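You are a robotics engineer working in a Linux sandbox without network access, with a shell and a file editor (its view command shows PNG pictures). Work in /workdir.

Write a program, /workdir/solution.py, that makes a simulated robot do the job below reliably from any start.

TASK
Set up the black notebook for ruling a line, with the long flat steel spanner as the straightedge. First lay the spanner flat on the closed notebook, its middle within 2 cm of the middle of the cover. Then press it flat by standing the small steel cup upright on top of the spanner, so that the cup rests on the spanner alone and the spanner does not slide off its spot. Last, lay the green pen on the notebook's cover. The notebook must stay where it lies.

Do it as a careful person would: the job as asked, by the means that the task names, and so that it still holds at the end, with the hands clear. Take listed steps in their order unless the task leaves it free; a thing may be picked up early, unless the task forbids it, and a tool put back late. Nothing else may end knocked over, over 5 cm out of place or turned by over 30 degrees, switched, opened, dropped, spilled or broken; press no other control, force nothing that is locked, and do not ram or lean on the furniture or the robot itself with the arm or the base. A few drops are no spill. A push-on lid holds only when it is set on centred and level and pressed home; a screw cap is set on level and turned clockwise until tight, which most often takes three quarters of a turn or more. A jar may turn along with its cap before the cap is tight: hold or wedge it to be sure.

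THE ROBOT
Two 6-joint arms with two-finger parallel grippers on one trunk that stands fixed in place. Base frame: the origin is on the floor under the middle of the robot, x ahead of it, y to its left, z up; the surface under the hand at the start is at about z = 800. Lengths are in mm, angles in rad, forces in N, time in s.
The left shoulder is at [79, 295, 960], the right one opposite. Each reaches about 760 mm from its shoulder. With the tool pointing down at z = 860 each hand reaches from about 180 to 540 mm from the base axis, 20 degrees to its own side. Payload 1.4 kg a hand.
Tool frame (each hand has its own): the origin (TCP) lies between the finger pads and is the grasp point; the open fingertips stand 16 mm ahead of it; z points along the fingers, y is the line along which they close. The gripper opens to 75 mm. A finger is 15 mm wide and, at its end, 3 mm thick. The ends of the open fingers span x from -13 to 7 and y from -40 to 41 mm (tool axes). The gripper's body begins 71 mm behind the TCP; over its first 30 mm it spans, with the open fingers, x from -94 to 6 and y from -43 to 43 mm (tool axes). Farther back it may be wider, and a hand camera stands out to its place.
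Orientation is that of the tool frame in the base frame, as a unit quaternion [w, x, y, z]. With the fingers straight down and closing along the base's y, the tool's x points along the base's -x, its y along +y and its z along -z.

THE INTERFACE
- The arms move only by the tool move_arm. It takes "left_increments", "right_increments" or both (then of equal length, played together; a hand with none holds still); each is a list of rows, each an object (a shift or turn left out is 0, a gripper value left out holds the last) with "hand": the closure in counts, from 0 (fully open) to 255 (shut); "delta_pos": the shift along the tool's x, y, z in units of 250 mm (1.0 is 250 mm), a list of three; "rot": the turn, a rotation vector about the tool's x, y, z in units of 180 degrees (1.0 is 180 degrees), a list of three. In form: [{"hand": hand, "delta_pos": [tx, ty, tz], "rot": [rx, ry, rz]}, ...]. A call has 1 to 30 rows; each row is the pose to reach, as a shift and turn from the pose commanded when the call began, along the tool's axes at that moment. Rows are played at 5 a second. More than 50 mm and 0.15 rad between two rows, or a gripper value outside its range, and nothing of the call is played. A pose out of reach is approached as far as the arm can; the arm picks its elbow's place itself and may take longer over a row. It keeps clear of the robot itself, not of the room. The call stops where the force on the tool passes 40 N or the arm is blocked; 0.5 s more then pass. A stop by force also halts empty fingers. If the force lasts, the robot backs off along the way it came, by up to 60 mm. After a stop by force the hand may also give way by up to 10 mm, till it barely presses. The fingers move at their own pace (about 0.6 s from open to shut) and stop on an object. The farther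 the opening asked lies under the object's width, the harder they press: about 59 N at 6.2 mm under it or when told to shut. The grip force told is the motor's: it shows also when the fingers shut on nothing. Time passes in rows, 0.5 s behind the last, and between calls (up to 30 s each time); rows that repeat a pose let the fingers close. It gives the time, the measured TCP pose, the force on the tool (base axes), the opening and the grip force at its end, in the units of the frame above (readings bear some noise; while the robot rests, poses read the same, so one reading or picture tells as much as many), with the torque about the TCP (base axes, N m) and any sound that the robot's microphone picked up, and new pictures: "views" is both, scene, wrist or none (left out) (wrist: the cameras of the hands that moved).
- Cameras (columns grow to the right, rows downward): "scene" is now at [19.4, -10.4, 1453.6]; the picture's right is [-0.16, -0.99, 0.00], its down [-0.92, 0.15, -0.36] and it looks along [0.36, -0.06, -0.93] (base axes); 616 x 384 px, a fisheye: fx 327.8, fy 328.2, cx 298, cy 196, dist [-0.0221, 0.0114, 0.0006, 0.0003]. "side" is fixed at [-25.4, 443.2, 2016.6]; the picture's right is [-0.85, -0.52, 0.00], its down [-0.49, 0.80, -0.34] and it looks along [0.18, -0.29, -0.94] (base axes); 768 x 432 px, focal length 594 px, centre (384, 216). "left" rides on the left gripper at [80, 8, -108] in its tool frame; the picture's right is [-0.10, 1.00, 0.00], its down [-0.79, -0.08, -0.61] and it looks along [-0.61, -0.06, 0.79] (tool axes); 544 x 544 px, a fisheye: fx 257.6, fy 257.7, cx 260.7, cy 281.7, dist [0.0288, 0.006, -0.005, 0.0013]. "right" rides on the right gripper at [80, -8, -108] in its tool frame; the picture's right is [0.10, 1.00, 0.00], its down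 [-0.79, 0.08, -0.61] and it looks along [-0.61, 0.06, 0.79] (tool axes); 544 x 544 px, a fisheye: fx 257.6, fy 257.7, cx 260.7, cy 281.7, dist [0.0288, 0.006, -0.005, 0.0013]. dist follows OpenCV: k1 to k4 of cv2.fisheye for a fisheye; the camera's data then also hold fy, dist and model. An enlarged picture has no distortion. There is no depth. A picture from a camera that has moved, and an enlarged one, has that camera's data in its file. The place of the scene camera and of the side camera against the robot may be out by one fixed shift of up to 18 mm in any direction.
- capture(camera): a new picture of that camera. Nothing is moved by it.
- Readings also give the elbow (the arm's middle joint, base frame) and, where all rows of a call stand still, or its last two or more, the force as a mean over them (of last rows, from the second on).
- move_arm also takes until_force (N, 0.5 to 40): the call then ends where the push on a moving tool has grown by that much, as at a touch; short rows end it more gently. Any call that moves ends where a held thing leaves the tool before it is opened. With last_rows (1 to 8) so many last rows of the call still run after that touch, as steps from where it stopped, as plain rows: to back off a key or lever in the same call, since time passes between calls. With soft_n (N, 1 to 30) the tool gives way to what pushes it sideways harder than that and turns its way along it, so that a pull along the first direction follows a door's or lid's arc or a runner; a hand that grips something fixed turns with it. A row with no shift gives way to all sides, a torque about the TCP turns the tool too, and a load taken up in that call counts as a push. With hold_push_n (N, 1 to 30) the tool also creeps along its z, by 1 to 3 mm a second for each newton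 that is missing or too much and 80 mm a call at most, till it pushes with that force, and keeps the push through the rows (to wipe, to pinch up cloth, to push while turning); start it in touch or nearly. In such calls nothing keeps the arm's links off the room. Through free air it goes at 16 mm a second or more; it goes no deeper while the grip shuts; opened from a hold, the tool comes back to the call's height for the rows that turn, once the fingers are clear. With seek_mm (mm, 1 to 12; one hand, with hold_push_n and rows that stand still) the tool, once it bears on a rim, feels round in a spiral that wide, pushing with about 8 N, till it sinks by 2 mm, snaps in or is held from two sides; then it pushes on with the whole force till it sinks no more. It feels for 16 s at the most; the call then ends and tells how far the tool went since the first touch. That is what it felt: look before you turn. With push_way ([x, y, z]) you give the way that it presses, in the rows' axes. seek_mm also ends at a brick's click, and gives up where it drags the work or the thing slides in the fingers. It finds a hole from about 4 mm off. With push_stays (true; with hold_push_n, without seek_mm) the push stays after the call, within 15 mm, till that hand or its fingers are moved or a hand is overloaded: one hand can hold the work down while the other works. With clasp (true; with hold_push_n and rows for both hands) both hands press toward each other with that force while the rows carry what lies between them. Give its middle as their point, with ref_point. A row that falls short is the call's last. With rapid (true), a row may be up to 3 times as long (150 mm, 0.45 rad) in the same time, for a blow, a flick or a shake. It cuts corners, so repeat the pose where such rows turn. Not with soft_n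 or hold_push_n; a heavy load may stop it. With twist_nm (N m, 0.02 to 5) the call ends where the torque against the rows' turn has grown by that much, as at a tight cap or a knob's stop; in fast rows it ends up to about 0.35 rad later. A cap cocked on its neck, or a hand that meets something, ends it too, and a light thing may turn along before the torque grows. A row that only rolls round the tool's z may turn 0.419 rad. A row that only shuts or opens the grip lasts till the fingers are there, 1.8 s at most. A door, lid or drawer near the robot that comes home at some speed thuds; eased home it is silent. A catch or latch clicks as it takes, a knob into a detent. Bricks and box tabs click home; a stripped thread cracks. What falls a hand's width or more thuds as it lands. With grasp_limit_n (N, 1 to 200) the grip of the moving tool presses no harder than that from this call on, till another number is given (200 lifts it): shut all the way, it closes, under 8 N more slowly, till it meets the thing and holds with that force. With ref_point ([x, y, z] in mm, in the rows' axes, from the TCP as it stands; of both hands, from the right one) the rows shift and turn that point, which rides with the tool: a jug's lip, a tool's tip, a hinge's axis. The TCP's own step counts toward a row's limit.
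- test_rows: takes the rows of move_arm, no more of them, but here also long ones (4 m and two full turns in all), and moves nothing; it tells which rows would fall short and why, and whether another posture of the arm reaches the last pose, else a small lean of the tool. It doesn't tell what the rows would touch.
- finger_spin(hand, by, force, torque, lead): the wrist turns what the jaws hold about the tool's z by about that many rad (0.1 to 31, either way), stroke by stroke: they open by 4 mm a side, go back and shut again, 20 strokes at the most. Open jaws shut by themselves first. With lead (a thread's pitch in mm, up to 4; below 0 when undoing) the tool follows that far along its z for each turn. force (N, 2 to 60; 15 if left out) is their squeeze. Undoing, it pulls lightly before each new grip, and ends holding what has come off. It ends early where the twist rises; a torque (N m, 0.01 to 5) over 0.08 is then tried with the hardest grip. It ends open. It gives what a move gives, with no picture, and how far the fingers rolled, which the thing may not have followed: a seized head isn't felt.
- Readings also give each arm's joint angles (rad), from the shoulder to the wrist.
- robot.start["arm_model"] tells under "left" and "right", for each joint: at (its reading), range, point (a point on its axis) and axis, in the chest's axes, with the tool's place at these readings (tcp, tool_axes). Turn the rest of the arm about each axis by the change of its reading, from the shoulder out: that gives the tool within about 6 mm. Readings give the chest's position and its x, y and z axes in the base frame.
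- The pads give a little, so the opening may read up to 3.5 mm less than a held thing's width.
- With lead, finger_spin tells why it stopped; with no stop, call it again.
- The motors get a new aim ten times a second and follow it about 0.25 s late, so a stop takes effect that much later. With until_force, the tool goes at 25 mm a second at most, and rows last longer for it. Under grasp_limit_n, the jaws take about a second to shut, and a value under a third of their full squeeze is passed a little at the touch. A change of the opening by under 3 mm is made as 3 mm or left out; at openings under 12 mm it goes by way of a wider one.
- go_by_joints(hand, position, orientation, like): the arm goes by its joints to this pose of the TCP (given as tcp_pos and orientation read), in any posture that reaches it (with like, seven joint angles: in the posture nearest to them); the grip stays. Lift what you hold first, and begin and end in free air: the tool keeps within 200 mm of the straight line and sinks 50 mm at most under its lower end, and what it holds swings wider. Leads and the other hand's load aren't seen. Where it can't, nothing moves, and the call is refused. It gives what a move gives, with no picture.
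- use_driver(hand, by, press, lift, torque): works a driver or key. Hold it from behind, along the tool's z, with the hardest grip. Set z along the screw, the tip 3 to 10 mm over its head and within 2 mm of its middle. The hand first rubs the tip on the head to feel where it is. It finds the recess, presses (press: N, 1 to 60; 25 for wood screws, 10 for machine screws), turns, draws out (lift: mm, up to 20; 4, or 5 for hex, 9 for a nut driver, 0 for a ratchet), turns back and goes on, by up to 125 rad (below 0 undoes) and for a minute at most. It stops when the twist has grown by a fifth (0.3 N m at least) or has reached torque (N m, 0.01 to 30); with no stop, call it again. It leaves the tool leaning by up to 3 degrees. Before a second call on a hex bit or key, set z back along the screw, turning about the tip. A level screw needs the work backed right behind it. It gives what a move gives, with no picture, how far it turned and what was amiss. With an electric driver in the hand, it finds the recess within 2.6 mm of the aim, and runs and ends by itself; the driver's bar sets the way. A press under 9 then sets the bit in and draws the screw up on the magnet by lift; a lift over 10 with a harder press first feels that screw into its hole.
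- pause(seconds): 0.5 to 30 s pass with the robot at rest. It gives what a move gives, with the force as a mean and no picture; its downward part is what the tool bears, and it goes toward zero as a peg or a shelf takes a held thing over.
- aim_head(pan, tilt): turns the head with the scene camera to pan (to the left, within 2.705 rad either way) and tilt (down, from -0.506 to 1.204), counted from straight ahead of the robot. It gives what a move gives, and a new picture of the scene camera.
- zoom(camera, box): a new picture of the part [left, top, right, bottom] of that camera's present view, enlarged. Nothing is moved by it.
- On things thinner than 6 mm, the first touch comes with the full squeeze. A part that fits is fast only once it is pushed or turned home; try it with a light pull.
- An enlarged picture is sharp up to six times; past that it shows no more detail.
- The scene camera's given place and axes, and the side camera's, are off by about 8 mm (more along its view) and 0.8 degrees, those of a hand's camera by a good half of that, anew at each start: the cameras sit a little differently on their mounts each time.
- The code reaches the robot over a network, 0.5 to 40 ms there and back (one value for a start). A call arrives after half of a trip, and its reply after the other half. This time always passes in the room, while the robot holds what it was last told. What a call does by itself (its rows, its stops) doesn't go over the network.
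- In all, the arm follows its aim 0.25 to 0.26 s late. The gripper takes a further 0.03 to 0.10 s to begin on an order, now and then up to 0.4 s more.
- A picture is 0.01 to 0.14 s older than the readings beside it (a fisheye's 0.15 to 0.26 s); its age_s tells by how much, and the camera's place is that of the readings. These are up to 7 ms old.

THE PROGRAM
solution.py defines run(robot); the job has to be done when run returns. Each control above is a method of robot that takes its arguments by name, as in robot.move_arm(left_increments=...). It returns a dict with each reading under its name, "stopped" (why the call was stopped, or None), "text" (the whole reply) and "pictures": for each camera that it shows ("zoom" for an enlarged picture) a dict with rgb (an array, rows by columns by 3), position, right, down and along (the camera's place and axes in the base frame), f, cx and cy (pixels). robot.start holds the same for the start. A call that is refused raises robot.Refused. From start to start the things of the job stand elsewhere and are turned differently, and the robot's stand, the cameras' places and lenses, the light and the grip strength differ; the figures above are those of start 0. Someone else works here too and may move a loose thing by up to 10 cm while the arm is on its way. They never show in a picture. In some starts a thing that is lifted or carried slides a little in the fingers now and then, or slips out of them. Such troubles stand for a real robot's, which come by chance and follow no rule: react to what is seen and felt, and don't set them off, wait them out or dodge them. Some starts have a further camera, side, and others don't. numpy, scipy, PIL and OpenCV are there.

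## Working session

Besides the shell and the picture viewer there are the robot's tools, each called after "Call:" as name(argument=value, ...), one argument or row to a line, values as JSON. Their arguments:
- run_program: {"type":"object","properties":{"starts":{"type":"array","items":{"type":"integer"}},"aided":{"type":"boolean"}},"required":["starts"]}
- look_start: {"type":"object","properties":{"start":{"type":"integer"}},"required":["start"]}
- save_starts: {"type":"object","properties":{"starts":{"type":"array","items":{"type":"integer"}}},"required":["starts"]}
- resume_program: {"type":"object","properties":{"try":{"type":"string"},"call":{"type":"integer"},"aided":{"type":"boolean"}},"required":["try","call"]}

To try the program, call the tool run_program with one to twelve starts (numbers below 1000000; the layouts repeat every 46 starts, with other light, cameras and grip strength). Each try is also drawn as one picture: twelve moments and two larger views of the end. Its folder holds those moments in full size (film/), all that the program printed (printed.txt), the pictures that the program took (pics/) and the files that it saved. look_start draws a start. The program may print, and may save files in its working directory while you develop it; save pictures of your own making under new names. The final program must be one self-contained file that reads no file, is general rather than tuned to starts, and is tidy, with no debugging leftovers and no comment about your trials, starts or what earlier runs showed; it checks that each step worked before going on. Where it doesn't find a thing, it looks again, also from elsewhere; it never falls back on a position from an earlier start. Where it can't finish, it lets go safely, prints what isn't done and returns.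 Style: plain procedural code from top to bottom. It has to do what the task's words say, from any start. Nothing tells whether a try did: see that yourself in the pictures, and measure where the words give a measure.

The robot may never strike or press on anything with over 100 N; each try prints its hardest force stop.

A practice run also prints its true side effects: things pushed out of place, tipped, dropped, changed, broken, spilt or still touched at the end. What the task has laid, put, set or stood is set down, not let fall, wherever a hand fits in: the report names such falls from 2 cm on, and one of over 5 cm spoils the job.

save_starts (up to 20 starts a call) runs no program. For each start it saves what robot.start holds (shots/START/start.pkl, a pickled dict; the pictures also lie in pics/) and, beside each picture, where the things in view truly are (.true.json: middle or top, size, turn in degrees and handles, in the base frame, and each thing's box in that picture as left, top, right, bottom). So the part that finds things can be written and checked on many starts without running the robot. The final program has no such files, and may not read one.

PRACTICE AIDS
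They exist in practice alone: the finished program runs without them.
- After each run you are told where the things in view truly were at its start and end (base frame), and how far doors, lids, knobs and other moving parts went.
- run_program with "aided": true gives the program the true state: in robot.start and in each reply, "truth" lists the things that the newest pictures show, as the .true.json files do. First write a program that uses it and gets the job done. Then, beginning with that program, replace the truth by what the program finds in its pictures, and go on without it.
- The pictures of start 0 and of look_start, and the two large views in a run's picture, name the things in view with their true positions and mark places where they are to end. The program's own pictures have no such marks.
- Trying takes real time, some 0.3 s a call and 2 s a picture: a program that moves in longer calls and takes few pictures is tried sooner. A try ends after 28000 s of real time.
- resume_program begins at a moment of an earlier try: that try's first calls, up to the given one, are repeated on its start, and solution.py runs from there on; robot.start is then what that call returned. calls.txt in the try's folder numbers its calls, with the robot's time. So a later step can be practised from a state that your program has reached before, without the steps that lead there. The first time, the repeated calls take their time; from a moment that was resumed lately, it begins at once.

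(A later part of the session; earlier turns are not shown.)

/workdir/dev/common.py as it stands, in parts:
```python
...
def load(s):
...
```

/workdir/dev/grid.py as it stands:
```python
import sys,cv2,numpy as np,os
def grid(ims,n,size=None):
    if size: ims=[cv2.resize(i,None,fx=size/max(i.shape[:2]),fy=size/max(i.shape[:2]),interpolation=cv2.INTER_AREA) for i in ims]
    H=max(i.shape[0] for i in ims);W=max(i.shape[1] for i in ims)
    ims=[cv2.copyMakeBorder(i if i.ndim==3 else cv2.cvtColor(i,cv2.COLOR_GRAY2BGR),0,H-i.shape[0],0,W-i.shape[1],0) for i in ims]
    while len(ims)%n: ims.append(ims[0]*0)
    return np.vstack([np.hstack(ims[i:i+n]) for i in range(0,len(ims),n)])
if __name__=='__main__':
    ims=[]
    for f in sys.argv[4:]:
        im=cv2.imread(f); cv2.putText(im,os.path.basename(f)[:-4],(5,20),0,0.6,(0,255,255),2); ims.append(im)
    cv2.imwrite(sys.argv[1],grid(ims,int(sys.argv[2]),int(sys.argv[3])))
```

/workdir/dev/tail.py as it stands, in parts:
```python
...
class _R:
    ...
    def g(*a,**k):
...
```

```bash
cd /workdir/runs/008_start5; grep -v 'shift_tool\| go ->' trace.txt | awk -F'#' '$2+0>330' | grep -v 'head ' | cut -c1-170 | head -110; cat > /workdir/dev/show.py <<'EOF'
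import sys,pickle,glob,cv2,numpy as np
sys.path.insert(0,'/workdir/dev')
from grid import grid
d=glob.glob('/workdir/runs/*'+sys.argv[1])[-1] if not sys.argv[1].startswith('/') else sys.argv[1]
S=pickle.load(open(d+'/shots.pkl','rb')); ims=[]
for n in map(int,sys.argv[2:]):
    f=glob.glob(d+'/pics/%03d_*.png'%(n+1))[0]; im=cv2.imread(f); im=(255*(im/255.)**.7).astype(np.uint8)
    k=1.3; im=cv2.resize(im,None,fx=k,fy=k,interpolation=cv2.INTER_CUBIC); y=20
    for m,tag,uv,st in S:
        if m==n:
            for p,s in zip((uv+.5)*k-.5,st):
                if abs(p).max()<9999: cv2.circle(im,(int(round(p[0])),int(round(p[1]))),1,(255,128,0) if s<0 else (0,255,255) if s>3.5 else (0,0,255),-1)
            cv2.putText(im,'%d %s'%(n,tag),(5,y),0,.55,(0,255,255),1); y+=18
    ims.append(im if 'zoom' in f else im[:520])
cv2.imwrite('/workdir/dev/g.png',grid(ims,min(len(ims),3) if len(ims)!=4 else 2))
EOF
python /workdir/dev/show.py 008_start5 29 43 47 67 110 114
```

```text
  #331 lower -> True floor -15 miss[ 0.6  0.4  1.8 -0.  -0.   0.3] F[-1.7 -0.3  3.8] t=424.0
  #332 sight -> left spanner 0.98 [306.3 252.4 815.6  -0.4  -0.4] err[-11.4   0.4  -1.4] truth[319.0, 252.0, 817.0] yaw -89.0 tilt 1
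  #333 set_fingers -> 0: 12.5 34.7N
  #340 find_grip -> True 1.00 pos[ 0.7  0.1 14.5] up[ -8.2  -0.  -56.7] w 12.5 err[-10.9  -0.4  -0.3] truth[319.0, 253.0, 842.0] tilt 1
#340 set_down notebook
  #342 find_grip -> True 0.99 pos[ 0.6 -0.  14.4] up[ -8.   -0.1 -56.7] w 12.5 err[-11.    0.4  -0.1] truth[345.0, 254.0, 843.0] tilt 1
  #342 sight -> left notebook 0.70 [321.3 253.9 811.   -0.    0. ] err[-10.3   1.5   0.5] truth[335.0, 253.0, 806.0] yaw 9.0 tilt 0
  #342 look -> held rel [  0.5  -0.7  57.3 -11.1   2.3  32. ]
  #345 find_grip -> True 1.00 pos[ 0.7 -0.1 14.1] up[ -8.3  -0.1 -56.7] w 12.5 err[-11.5   0.1   0.1] truth[325.0, 254.0, 840.0] tilt 1
  #345 sight -> left notebook 0.85 [333.  253.4 810.9  -0.1  -0. ] err[-5.4 -0.1  0.4] truth[335.0, 253.0, 806.0] yaw 9.0 tilt 0
  #345 look -> held rel [ -0.5  -0.3  57.3 -15.4   4.1  31.7]
  #350 find_grip -> True 1.00 pos[ 0.7 -0.1 14.2] up[ -8.2  -0.1 -56.7] w 12.5 err[-9.2 -0.6  2.4] truth[349.0, 255.0, 837.0] tilt 1
  #350 sight -> left notebook 0.76 [320.7 250.9 811.1   0.1   0. ] err[-10.9  -1.5   0.6] truth[335.0, 253.0, 806.0] yaw 9.0 tilt 0
  #350 look -> held rel [ -1.1  -0.3  57.3 -14.8   1.   23.9]
  #353 find_grip -> True 1.00 pos[ 0.7 -0.2 14.1] up[ -8.3  -0.1 -56.7] w 12.5 err[-11.1  -0.9  -1.3] truth[324.0, 251.0, 843.0] tilt 1
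  #353 sight -> left notebook 0.88 [335.7 251.6 810.9  -0.1  -0. ] err[-2.8 -1.9  0.4] truth[335.0, 253.0, 806.0] yaw 9.0 tilt 0
  #353 look -> held rel [ -1.5  -0.3  57.3 -16.6   1.6  34.4]
  #357 find_grip -> True 1.00 pos[ 0.7 -0.1 14.2] up[ -8.3  -0.1 -56.7] w 12.5 err[-8.1 -2.9  2.5] truth[353.0, 256.0, 836.0] tilt 1
  #357 sight -> left notebook 0.72 [333.4 250.5 810.9  -0.1  -0.1] err[-5.1 -3.   0.4] truth[335.0, 253.0, 806.0] yaw 9.0 tilt 0
  #357 look -> held rel [ 0.9  0.7 57.3 13.6 -0.7 24.2]
  #357 RAISE the left hand does not come to rest over its goal
#357 get_clear left
  #357 set_down None
    #359 find_grip -> True 0.99 pos[ 0.8 -0.  14.2] up[ -8.3  -0.1 -56.7] w 12.5 err[-5.5 -2.8  0.3] truth[313.0, 255.0, 843.0] tilt 1
    #374 lower -> True floor -25 miss[ 0.6 -0.2  0.6  0.  -0.3 -0.1] F[-0.1  0.   4.4] t=499.4
    #375 find_grip -> True 0.99 pos[ 0.6  0.1 14.5] up[ -7.3  -0.2 -56.8] w 12.5 err[-5.5 -2.8 -1.2] truth[314.0, 255.0, 817.0] tilt 1
    #375 release left
      #376 set_fingers -> 20: 19.5 0.1N
      #377 set_fingers -> 34: 34.6 0.0N
  #383 set_fingers -> 49: 48.5 0.0N
#387 get_clear right
#387 survey t=510.8
#393 in_place -> cup False [232.1 110.9 -13.6]
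#393 plan_move -> spanner left lean 0.15 grasp yaw -1.55 seat [8.  0.  3.7] -1.57 on notebook
#393 pick_up spanner
  #394 set_fingers -> 75: 74.6 0.1N
  #396 sight -> left spanner 0.99 [301.2 255.4 815.2  -0.   -0. ] err[-10.5   0.4  -1.8] truth[313.0, 255.0, 817.0] yaw -89.0 tilt 1
  #397 set_fingers -> 36: 36.0 0.1N
  #400 sight -> left spanner 0.98 [301.2 255.4 815.4  -0.2  -0.1] err[-10.5   0.4  -1.6] truth[313.0, 255.0, 817.0] yaw -89.0 tilt 1
  #411 lower -> True floor -15 miss[ 3.7 -0.7  1.7 -0.1 -0.3  0.1] F[-1.5 -0.2  3.1] t=534.7
  #412 sight -> left spanner 1.00 [301.3 255.4 815.5  -0.3  -0. ] err[-10.4   0.4  -1.5] truth[313.0, 255.0, 817.0] yaw -89.0 tilt 1
  #413 set_fingers -> 0: 12.5 31.3N
  #420 find_grip -> True 1.00 pos[ 1.8 -0.  14.1] up[ -8.   -0.  -56.7] w 12.5 err[-9.5  0.3 -0.2] truth[313.0, 255.0, 841.0] tilt 1
#420 set_down notebook
  #422 find_grip -> True 1.00 pos[ 1.8 -0.  14. ] up[ -8.   -0.  -56.7] w 12.5 err[-9.1  0.7 -0.4] truth[344.0, 254.0, 844.0] tilt 1
  #422 sight -> left notebook 0.66 [325.5 254.1 810.7   0.   -0. ] err[-13.9  -0.4   0.2] truth[336.0, 254.0, 806.0] yaw 9.0 tilt 0
  #422 look -> held rel [ 0.3  0.6 57.3  4.3 -1.7 31.8]
  #437 lower -> True floor -25 miss[ 0.8  0.4  0.2 -0.  -0.2  0.1] F[ 1.6 -0.8  3.3] t=557.5
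  #438 find_grip -> True 1.00 pos[ 1.7  0.1 14.2] up[ -7.5  -0.1 -56.8] w 12.5 err[-11.6   0.7  -2. ] truth[349.0, 256.0, 817.0] tilt 1
  #438 sight -> left notebook 0.64 [325.5 254.1 810.7   0.   -0. ] err[-13.9  -0.5   0.2] truth[336.0, 254.0, 806.0] yaw 9.0 tilt 0
  #438 look -> held rel [-0.4  0.7 57.3  9.1  0.1  4.5]
  #438 release left
    #439 set_fingers -> 20: 19.5 0.1N
    #440 set_fingers -> 34: 34.6 0.1N
#445 survey t=565.6
#452 in_place -> spanner True [10.5  0.5  4.1]
#452 plan_move -> cup left lean 0.15 grasp yaw -0.06 seat [0. 0. 2.] -0.00 on spanner
#452 pick_up cup
  #453 set_fingers -> 75: 74.6 0.1N
  #455 sight -> left cup 0.92 [416.8  26.  800.2  -0.2   0. ] err[-10.2   1.1   0.2] truth[427.0, 25.0, 820.0] yaw 2.0 tilt 0
  #455 sight -> left spanner 1.00 [335.9 256.8 815.5  -0.   -0.3] err[-9.9  1.1 -1.5] truth[347.0, 256.0, 817.0] yaw -80.0 tilt 1
  #456 set_fingers -> 75: 74.6 0.0N
  #459 sight -> left cup 0.93 [416.8  26.3 800.2  -0.2   0. ] err[-10.2   1.4   0.2] truth[427.0, 25.0, 820.0] yaw 2.0 tilt 0
  #474 lower -> False floor 0 miss[ 2.5 -0.9  0.5 -0.1  0.1  0.2] F[ 3.7 -4.   1.2] t=591.5
  #475 sight -> left cup 0.93 [416.8  26.3 800.2  -0.2   0. ] err[-10.2   1.4   0.2] truth[427.0, 25.0, 820.0] yaw 2.0 tilt 0
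  #476 set_fingers -> 0: 46.2 34.0N
  #485 find_grip -> True 0.87 pos[ 5.9 -0.1 32.6] up[ -8.6   0.1 -56.7] w 45.9 err[-9.8  1.8  1.9] truth[426.0, 22.0, 844.0] tilt 1
#485 set_down spanner
  #489 find_grip -> True 0.84 pos[ 6.  -0.2 32.1] up[ -8.5   0.1 -56.7] w 45.9 err[-9.5  4.6  1.5] truth[344.0, 253.0, 863.0] tilt 0
  #489 sight -> left spanner 0.98 [336.2 257.4 815.2  -0.1  -0.3] err[-9.6  1.6 -1.8] truth[347.0, 256.0, 817.0] yaw -80.0 tilt 1
  #489 look -> held rel [-0.5  0.6 57.3  0.8 -3.1 29.6]
  #495 lower -> False floor 14 miss[-0.8  0.4 13.1  0.2  0.2 -0. ] F[ 1.5 -0.6  0. ] t=613.6
  #496 find_grip -> True 0.91 pos[ 6.1 -0.2 31.8] up[ -8.5   0.1 -56.7] w 45.9 err[-10.5   4.4   1.6] truth[346.0, 254.0, 849.0] tilt 0
  #496 sight -> left spanner 1.00 [336.2 257.5 815.1  -0.1  -0.4] err[-9.5  1.7 -1.9] truth[347.0, 256.0, 817.0] yaw -80.0 tilt 1
  #496 look -> held rel [ 0.3  0.5 57.3  0.2 -0.8 16. ]
  #498 lower -> False floor 6 miss[-0.  -0.7  6.9 -0.1 -0.1 -0. ] F[-2.7 -0.9 -1.5] t=616.2
  #499 find_grip -> True 0.91 pos[ 6.2 -0.2 31.5] up[ -8.4   0.1 -56.7] w 45.9 err[-10.6   3.8   2.1] truth[347.0, 254.0, 842.0] tilt 0
  #499 sight -> left spanner 0.99 [336.3 257.5 815.   -0.1  -0.4] err[-9.4  1.7 -2. ] truth[347.0, 256.0, 817.0] yaw -80.0 tilt 1
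  #499 look -> held rel [ 0.1  0.3 57.3  0.3  0.2  9.2]
  #504 lower -> True floor -25 miss[ 1.  -0.2  4.1 -0.1 -0.1 -0.1] F[-3.1 -0.2  1.9] t=620.9
  #505 find_grip -> True 0.89 pos[ 6.2 -0.2 31.3] up[ -8.4   0.1 -56.7] w 45.9 err[-10.7   3.5   2.2] truth[348.0, 254.0, 839.0] tilt 1
  #505 sight -> left spanner 0.99 [336.3 257.5 815.   -0.1  -0.4] err[-9.4  1.7 -2. ] truth[347.0, 256.0, 817.0] yaw -80.0 tilt 1
  #505 look -> held rel [ 0.1  0.2 57.3  0.6  1.   6.5]
  #505 release left
    #506 set_fingers -> 53: 52.8 0.1N
    #507 set_fingers -> 75: 74.9 0.1N
#512 survey t=627.8
#518 in_place -> spanner True [10.2  0.6  4.4]
#518 in_place -> cup True [1.5 1.6 2.4]
#518 plan_move -> pen left lean 0.45 grasp yaw -0.63 seat [-52.  -25.    5.3] -1.57 on notebook
#518 pick_up pen
  #519 set_fingers -> 75: 74.9 0.0N
  #521 sight -> left pen 1.00 [ 333.5 -202.7  805.1    0.     0. ] err[-8.5 -0.7  0.1] truth[342.0, -202.0, 805.0] yaw 144.0 tilt 0
  #522 set_fingers -> 34: 34.0 0.1N
  #526 sight -> left pen 1.00 [ 333.5 -203.1  805.1    0.     0. ] err[-8.5 -1.1  0.1] truth[342.0, -202.0, 805.0] yaw 144.0 tilt 0
  #536 lower -> True floor -15 miss[-0.9  1.   4.3  0.2  0.1  0.1] F[ 0.2  1.7 -0.6] t=652.7
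  #537 sight -> left pen 0.99 [ 333.6 -203.4  805.    -0.     0. ] err[-8.4 -1.4  0. ] truth[342.0, -202.0, 805.0] yaw 144.0 tilt 0
  #538 set_fingers -> 0: 8.9 36.9N
  #545 find_grip -> True 0.97 pos[-3.1 -0.6 20. ] up[-24.7   0.1 -51.7] w 8.6 err[-4.1 -3.7  0. ] truth[342.0, -205.0, 837.0] tilt 3
#545 set_down notebook
  #548 find_grip -> True 0.86 pos[-2.9 -0.7 20. ] up[-24.7   0.1 -51.7] w 8.6 err[-15.2  -7.6  -3.3] truth[293.0, 231.0, 846.0] tilt 3
  #548 sight -> left notebook 0.82 [325.2 254.9 810.7  -0.1   0. ] err[-12.2   1.3   0.2] truth[334.0, 253.0, 806.0] yaw 9.0 tilt 0
  #548 sight -> left spanner 0.94 [335.1 257.2 815.4  -0.3  -0.6] err[-10.6   1.4  -1.6] truth[347.0, 256.0, 817.0] yaw -80.0 tilt 1
  #548 look -> held rel [ -0.9  -0.7  57.3 -49.  -26.4  31.7]
  #563 lower -> True floor -25 miss[ 3.8 -3.  -2.2 -1.  -0.7 -0.1] F[-2.2  0.1  4.3] t=680.1
  #564 find_grip -> False 0.57 pos[-2.9 -0.7 20. ] up[-24.7   0.1 -51.7] w 8.6 err[-13.6  -9.6  -4.1] truth[295.0, 229.0, 818.0] tilt 2
  #564 RAISE the pen is not seen between the fingers
#564 get_clear left
  #564 set_down None
    #570 find_grip -> True 1.00 pos[-4.4 -0.6 21.1] up[-24.7   0.1 -51.7] w 8.6 err[-4.6 -9.6 -0.1] truth[340.0, -195.0, 843.0] tilt 2Traceback (most recent call last):
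  File "/workdir/dev/show.py", line 7, in <module>
    f=glob.glob(d+'/pics/%03d_*.png'%(n+1))[0]; im=cv2.imread(f); im=(255*(im/255.)**.7).astype(np.uint8)
      ~~~~~~~~~~~~~~~~~~~~~~~~~~~~~~~~~~~~~^^^
IndexError: list index out of range
```

View /workdir/dev/g.png

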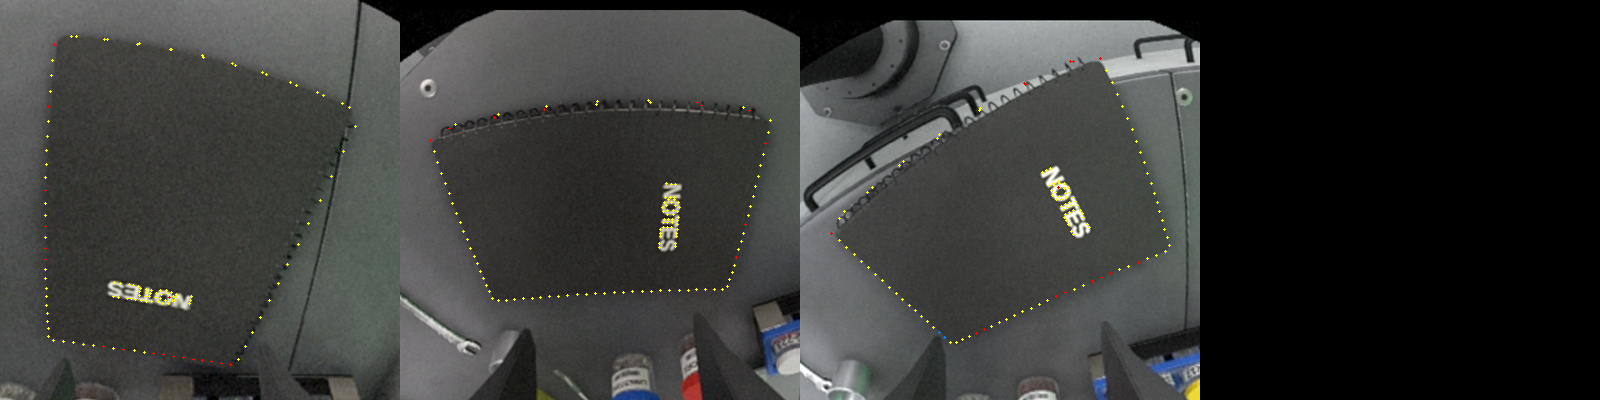

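```bash
cd /workdir; ls; ls dev runs; wc dev/main.py; sed -n 1,330p dev/main.py
```

```text
dev
pics
runs
shots
solution.py
start0
dev:
__pycache__
build.sh
common.py
dbg.py
e1.png
e10.png
e4.png
err.pkl
err.py
err2.py
fing.py
fing2.py
fitj.py
g.png
g2.png
grid.py
kin.py
lib0.py
list.py
m1.png
m2.png
m3.png
m4.png
main.py
mont.py
reach.py
shapes.py
show.py
t1.py
t2.py
t3.py
t4.py
tail.py
text.py
vis1.py

runs:
004_start0
005_start0
006_start1
006_start10
006_start4
007_start12
007_start17
007_start2
007_start21
007_start25
007_start28
007_start32
007_start35
007_start39
007_start44
007_start5
007_start8
008_start5
 1046  6008 48473 dev/main.py
"""Lay the spanner on the notebook, stand the cup on the spanner, then lay the pen on the cover.

Things are found by fitting their outlines to the edges in a picture. One Kalman filter holds their
poses together with the errors of the head camera and of the arms' joints, so each look also tells
where a hand truly is. Heights are felt by touch. Poses are 4 x 4 matrices in mm; a small change of
a pose is six numbers, a shift and a turn about the pose's own origin.
"""
import cv2
import numpy as np
from scipy import linalg, ndimage

TABLE = 800.0
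HANDS = ("left", "right")
SIDE = {"left": 1, "right": -1}
STEPS = ("spanner", "cup", "pen")
THINGS = ("notebook",) + STEPS
GOES_ON = {"spanner": "notebook", "cup": "spanner", "pen": "notebook"}

# Heights of a thing's origin over what it lies on and of its top over its origin, and its reach.
REST = {"notebook": 11.0, "spanner": 3.7, "cup": 0.0, "pen": 5.3}
TOP = {"notebook": 2.0, "spanner": 5.5, "cup": 40.0, "pen": 6.0}
RADIUS = {"notebook": 132.0, "spanner": 88.0, "cup": 25.0, "pen": 72.0}
COVER = np.array([74.0, 105.0])
SHANK_TOP = 2.0
CLUTTER_HEIGHT = 70.0

# The grip on each thing: its width, the opening round it, the fingertips' height and the most lean.
WIDTH = {"spanner": 14.0, "cup": 46.0, "pen": 10.6}
OPENING = {"spanner": 36.0, "cup": 75.0, "pen": 34.0}
RELEASE = {"spanner": 34.0, "cup": 75.0, "pen": 27.0}
TIP_HEIGHT = {"spanner": 0.0, "cup": 17.0, "pen": 0.0}
MOST_LEAN = {"spanner": 0.45, "cup": 0.65, "pen": 0.45}
GRIP_FORCE = 40
PINCH = np.array([1.0, 0.0, 14.0])
TIP = np.array([6.5, 0.0, 16.0])

# A finger from its tip back, in tool axes: z, thickness, and x of the edge away from the camera.
FINGER = np.array([[16, 0.85, -8.2], [4, 3.45, -19.4], [-8, 5.25, -27.3], [-20, 9.3, -35.2],
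                   [-32, 14.5, -42.8], [-44, 19.45, -52.0], [-60, 26.0, -64.0]])

# The filter's state. An arm has six lasting joint errors and six of play, new at each look.
SLOT = {"head": slice(0, 6), "left": slice(6, 18), "right": slice(18, 30),
        "notebook": slice(30, 36), "spanner": slice(36, 42), "cup": slice(42, 48),
        "pen": slice(48, 54)}
HEAD_ERROR = np.array([11, 11, 13, 0.011, 0.011, 0.011])
JOINT_ERROR = np.radians([1.7] * 6)
JOINT_PLAY = np.radians([0.5, 0.35, 0.35, 0.4, 0.4, 0.4])
JOINTS = [0, 1, 3, 4, 5, 6]

CELL = 2.0
WORK_AREA = (190.0, -500.0, 670.0, 460.0)
COARSE = (12, 9, 6, 4, 3, 2)
FINE = (4, 3, 2, 2)
FOUND = {"notebook": 0.55, "spanner": 0.74, "cup": 0.62, "pen": 0.74}
SURE = 0.82
GRIPPED = 0.55
ATTEMPTS = 14


# ---------------------------------------------------------------- geometry

def turn(vector):
    return cv2.Rodrigues(np.array(vector, float))[0]


def turn_vector(matrix):
    return cv2.Rodrigues(np.ascontiguousarray(matrix))[0].ravel()


def frame(place, yaw=0.0, axes=np.eye(3)):
    pose = np.eye(4)
    pose[:3, :3] = turn([0, 0, yaw]) @ axes
    pose[:3, 3] = place
    return pose


def nudge(pose, change):
    return frame(pose[:3, 3] + change[:3], axes=turn(change[3:]) @ pose[:3, :3])


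def gap(start, end):
    return np.r_[end[:3, 3] - start[:3, 3], turn_vector(end[:3, :3] @ start[:3, :3].T)]


def raised(pose, height):
    return frame([0, 0, height]) @ pose


def carried(pose, points):
    return points @ pose[:3, :3].T + pose[:3, 3]


def lever(arm):
    """Turns a small change about one point into the same change about a point `arm` from it."""
    matrix = np.eye(6)
    matrix[:3, 3:] = np.cross(np.eye(3), arm).T
    return matrix


def wrap(angle):
    return (angle + np.pi) % (2 * np.pi) - np.pi


def yaw_of(pose):
    return np.arctan2(-pose[0, 1], pose[1, 1])


# ---------------------------------------------------------------- outlines

def trace(corners, spacing, sign=0, layer=0):
    """Edge samples along a line: place, direction, sign (+1: brighter to the left), picture layer."""
    corners = np.array(corners, float)
    run_up = np.r_[0, np.cumsum(np.linalg.norm(np.diff(corners, axis=0), axis=1))]
    count = max(1, round(run_up[-1] / spacing))
    at = (np.arange(count) + 0.5) * run_up[-1] / count
    piece = np.searchsorted(run_up, at) - 1
    way = (corners[piece + 1] - corners[piece]) / np.diff(run_up)[piece, None]
    return np.c_[corners[piece] + way * (at - run_up[piece])[:, None], way,
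                 np.full(count, sign), np.full(count, layer)]


def arc(centre, radius, first=0.0, last=2 * np.pi):
    angle = np.linspace(first, last, 73)
    return np.array(centre) + radius * np.c_[np.cos(angle), np.sin(angle), 0 * angle]


def notebook_outline(eye):
    """The cover with its spiral on the -x side, and the strokes of its white title."""
    corners = np.array([[-79, -105, 0], [74, -105, 0], [74, 105, 0], [-79, 105, 0]], float)
    parts = []
    for side, outward in enumerate([(0, -1), (1, 0), (0, 1), (-1, 0)]):
        ends = corners[[side, (side + 1) % 4]]
        spacing = 16 if side == 3 else 8
        if (eye - ends[0])[:2] @ outward > 0:
            parts += [trace(ends, 2 * spacing, -1), trace(ends - [0, 0, 10], 2 * spacing)]
        else:
            parts.append(trace(ends, spacing, -1))
    for x, sign in [(-25.2, -1), (-14.9, 1), (2.5, -1), (5.4, 1), (9.8, -1)]:
        parts.append(trace([[x, 40.5, 0], [x, 49.5, 0]], 3, sign))
    for left, right, y, sign in [(-1, 9, 52.2, -1), (10, 19, 52.2, -1), (10, 19, 40.3, 1),
                                 (22, 29, 52.3, -1), (22, 29, 40.1, 1)]:
        parts.append(trace([[left, y, 0], [right, y, 0]], 3, sign))
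    parts += [trace(arc([-7.5, 46.2, 0], 6.1), 4, 1), trace(arc([-7.5, 46.2, 0], 3.4), 4, -1)]
    return np.vstack(parts)


def spanner_outline(eye):
    """The shank along x, the ring at its -x end and the open head at the other."""
    flank = np.array([[-65, 7.1, 0], [-55, 6.4, 0], [-20, 6.6, 0], [30, 7.2, 0], [47, 8, 0],
                      [60, 9.7, 0]])
    ring, head = [-76.3, 0, 5], [72.7, 1.3, 1.3]
    return np.vstack([trace(flank, 4.5), trace(flank * [1, -1, 1], 4.5),
                      trace(arc(ring, 10.4), 4), trace(arc(ring, 7.2), 4),
                      trace(arc(head, 14.5, 0.87, 2.36), 3), trace(arc(head, 14.5, 3.93, 5.85), 3)])


def cup_outline(eye):
    """The rim, and as much of the wall and foot as shows from the eye."""
    parts = [trace(arc([0, 0, 39], 24), 4, 1), trace(arc([0, 0, 39], 21.5), 10, -1)]
    distance, bearing = np.hypot(eye[0], eye[1]), np.arctan2(eye[1], eye[0])
    if distance > 40:
        half = np.arccos(22.5 / distance)
        foot = arc([0, 0, 0.5], 22.4, bearing - half, bearing + half)
        parts += [trace(foot, 4, 1), trace([foot[0] + [0, 0, 30], foot[0]], 4, 1),
                  trace([foot[-1], foot[-1] + [0, 0, 30]], 4, 1)]
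    return np.vstack(parts)


def pen_outline(eye):
    """The green barrel (in the picture's green layer), then the dark grip and the tip toward +x."""
    across = np.array([0, eye[2], -eye[1]]) / np.hypot(eye[1], eye[2])
    along = np.array([1.0, 0, 0])
    parts = [trace([x * along - 3.5 * across, x * along + 3.5 * across], 2, sign, 1)
             for x, sign in [(-62, -1), (19.5, 1)]]
    for side in (1, -1):
        flank = side * across
        parts += [trace([-58 * along + 5 * flank, 18 * along + 5 * flank], 5.5, -side, 1),
                  trace([21 * along + 5.2 * flank, 53 * along + 4.6 * flank, 70 * along + flank], 3)]
    return np.vstack(parts)


def finger_outline(opening):
    parts = []
    for side in (1, -1):
        depth, thickness, far = FINGER[:6].T
        face = side * (opening / 2 + 1.15)
        parts += [trace(np.c_[0 * depth + TIP[0], face + side * thickness, depth], 3),
                  trace(np.c_[far, 0 * depth + face, depth][:5], 3.5, -side)]
    return np.vstack(parts)


def finger_corners(opening, side):
    depth, thickness, far = FINGER.T
    face, near = 0 * depth + side * (opening / 2 + 1.15), 0 * depth + TIP[0]
    return np.r_[np.c_[near, face, depth], np.c_[near, face + side * thickness, depth],
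                 np.c_[far, face, depth]]


OUTLINE = {"notebook": notebook_outline, "spanner": spanner_outline, "cup": cup_outline,
           "pen": pen_outline}


def posed_outline(view, outline, pose):
    edges = outline(pose[:3, :3].T @ (view["pose"][:3, 3] - pose[:3, 3]))
    return np.c_[carried(pose, edges[:, :3]), edges[:, 3:6] @ pose[:3, :3].T, edges[:, 6:]]


# ---------------------------------------------------------------- pictures

def make_view(picture):
    """A picture as two layers, log brightness and greenness, with its grain and its camera."""
    red, green, blue = np.log(cv2.GaussianBlur(picture["rgb"].astype(np.float32), (0, 0), 0.7)
                              + 25).transpose(2, 0, 1)
    layers = np.dstack([(red + green + blue) / 3, 2 * green - red - blue])
    lit = picture["rgb"].max(axis=2)[:, 2:] > 12
    grain = np.maximum(1.5 * np.median(abs(layers[:, 2:] - layers[:, :-2])[lit], axis=0), 0.012)
    axes = turn(turn_vector(np.c_[picture["right"], picture["down"], picture["along"]]))
    return {"layers": layers, "grain": grain, "pose": frame(picture["position"], axes=axes),
            "focus": np.array([picture["f"], picture.get("fy", picture["f"])]),
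            "centre": np.array([picture["cx"], picture["cy"]]),
            "fisheye": picture["dist"] if picture.get("model") == "fisheye" else None}


def project(view, points):
    local = (points - view["pose"][:3, 3]) @ view["pose"][:3, :3]
    if view["fisheye"] is None:
        scale = 1 / np.maximum(local[..., 2], 1.0)
    else:
        off_axis = np.hypot(local[..., 0], local[..., 1]) + 1e-9
        angle = np.arctan2(off_axis, local[..., 2])
        scale = angle * np.polyval(np.r_[view["fisheye"][::-1], 1], angle ** 2) / off_axis
    return view["centre"] + view["focus"] * local[..., :2] * scale[..., None]


def sample(view, pixels):
    return cv2.remap(view["layers"], pixels.astype(np.float32), None, cv2.INTER_LINEAR,
                     borderValue=(np.nan, np.nan))


def blanked(view, bodies, margin=3):
    """The view without the parts that these bodies, each a set of points, cover."""
    covered = np.zeros(view["layers"].shape[:2], np.uint8)
    for body in bodies:
        hull = cv2.convexHull(np.clip(project(view, body), -3000, 3000).round().astype(np.int32))
        cv2.fillConvexPoly(covered, hull, 1)
        cv2.polylines(covered, [hull], True, 1, 2 * margin)
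    return dict(view, layers=np.where(covered[..., None], np.float32(np.nan), view["layers"]))


def nearest_edges(view, edges, reach):
    """For each sample: its normal in the picture, the way to the edge there, and that edge's step."""
    pixels = project(view, edges[:, :3])
    along = project(view, edges[:, :3] + 0.5 * edges[:, 3:6]) - pixels
    along /= np.linalg.norm(along, axis=1, keepdims=True) + 1e-9
    normal = np.c_[along[:, 1], -along[:, 0]]
    ways = np.arange(-reach - 1.5, reach + 1.6, 0.5)
    comb = pixels[:, None] + ways[None, :, None] * normal[:, None]
    rows, layer = np.arange(len(edges)), edges[:, 7].astype(int)
    profile = np.mean([sample(view, comb + k * along[:, None]) for k in range(-2, 3)], axis=0)
    step, ways = profile[:, 4:] - profile[:, :-4], ways[3:-3]
    step = np.where(edges[:, 6:7] == 0, np.hypot(step[..., 0], 0.7 * step[..., 1]),
                    step[rows, :, layer] * edges[:, 6:7])
    seen = np.isfinite(step[:, 1:-1][:, abs(ways) <= 2]).all(axis=1)
    peaks = np.where(step[:, 1:-1] >= np.maximum(step[:, 2:], step[:, :-2]), step[:, 1:-1], 0).clip(0)
    best = np.argmax(peaks / (peaks + 0.25) * np.exp(-0.5 * (ways / reach) ** 2), axis=1)
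    return normal, ways[best], peaks[rows, best] * seen / view["grain"][layer], seen


def polish(view, outline, pose, prior, prior_cov, reaches):
    """Pull an outline onto the picture's edges. Gives its pose, covariance and the share found."""
    prior_weight = np.linalg.inv(prior_cov)
    for reach in reaches:
        edges = posed_outline(view, outline, pose)
        normal, way, strength, _ = nearest_edges(view, edges, reach)
        points = edges[:, None, :3]
        slope = ((project(view, points + np.eye(3)) - project(view, points)) * normal[:, None]).sum(2)
        slope = np.c_[slope, np.cross(edges[:, :3] - pose[:3, 3], slope)]
        trust = np.clip(strength / 4, 0, 1) ** 2 / (2.5 * max(reach / 3, 1)) ** 2
        change = np.zeros(6)
        for width in (2, 1, 1):
            weight = trust / (1 + (3 * (way - slope @ change) / (width * reach)) ** 2)
            certainty = slope.T @ (slope * weight[:, None]) + prior_weight
            change = np.linalg.solve(certainty,
                                     slope.T @ (weight * way) - prior_weight @ gap(prior, pose))
        pose = nudge(pose, change)
    _, _, strength, seen = nearest_edges(view, posed_outline(view, outline, pose), 2)
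    share = np.clip((strength - 2) / 3, 0, 1).sum() / max(seen.sum(), 0.4 * len(seen))
    return pose, np.linalg.inv(certainty), share


def level_grid(area, level):
    x, y = np.mgrid[area[0]:area[2]:CELL, area[1]:area[3]:CELL]
    return np.dstack([x, y, np.full(x.shape, level)])


def likely_places(view, name, level, area, count):
    """The poses within an area, with the origin at this level, that fit the picture best."""
    edges = OUTLINE[name](np.array([0, 0, 1000.0]))
    pad = int(RADIUS[name] / CELL) + 2
    grid = level_grid(np.array(area) + CELL * pad * np.array([-1, -1, 1, 1]),
                      level + edges[:, 2].mean())
    flat = sample(view, project(view, grid))
    fields = {}
    for layer in np.unique(edges[:, 7]).astype(int):
        by_x, by_y = np.nan_to_num(np.gradient(flat[..., layer] / view["grain"][layer]))
        facing = []
        for angle in np.arange(16) * np.pi / 8:
            cos, sin = np.cos(angle), np.sin(angle)
            step = (by_x * cos + by_y * sin - abs(by_y * cos - by_x * sin)).clip(0) ** 2
            facing.append(cv2.dilate(np.float32(step / (step + 4)), np.ones((2, 2))))
        facing = np.array([cv2.blur(field, (2, 2), anchor=(0, 0)) for field in facing])
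        either = np.maximum(facing, np.roll(facing, 8, axis=0))
        fields[layer, True], fields[layer, False] = facing - facing.mean(0), either - either.mean(0)
    rows, columns = np.array(grid.shape[:2]) - 2 * pad
    best, best_yaw = np.full((rows, columns), -np.inf), np.zeros((rows, columns))
    for yaw in [0.0] if name == "cup" else np.arange(0, 2 * np.pi, 5 / RADIUS[name]):
        cells = np.rint(edges[:, :3] @ turn([0, 0, yaw]).T / CELL).astype(int) + pad
        normals = np.arctan2(edges[:, 4], edges[:, 3]) + yaw + np.where(edges[:, 6] < 0, -1, 1) * np.pi / 2
        score = np.zeros((rows, columns), np.float32)
        for (i, j, _), normal, edge in zip(cells, np.rint(normals * 8 / np.pi).astype(int), edges):
            score += fields[edge[7], edge[6] != 0][normal % 16, i:i + rows, j:j + columns]
        best_yaw[score > best] = yaw
        best = np.maximum(best, score)
    places = []
    for _ in range(count):
        i, j = np.unravel_index(np.argmax(best), best.shape)
        places.append(frame([*grid[i + pad, j + pad, :2], level], best_yaw[i, j]))
        best[max(i - 6, 0):i + 7, max(j - 6, 0):j + 7] = -np.inf
    return places
```

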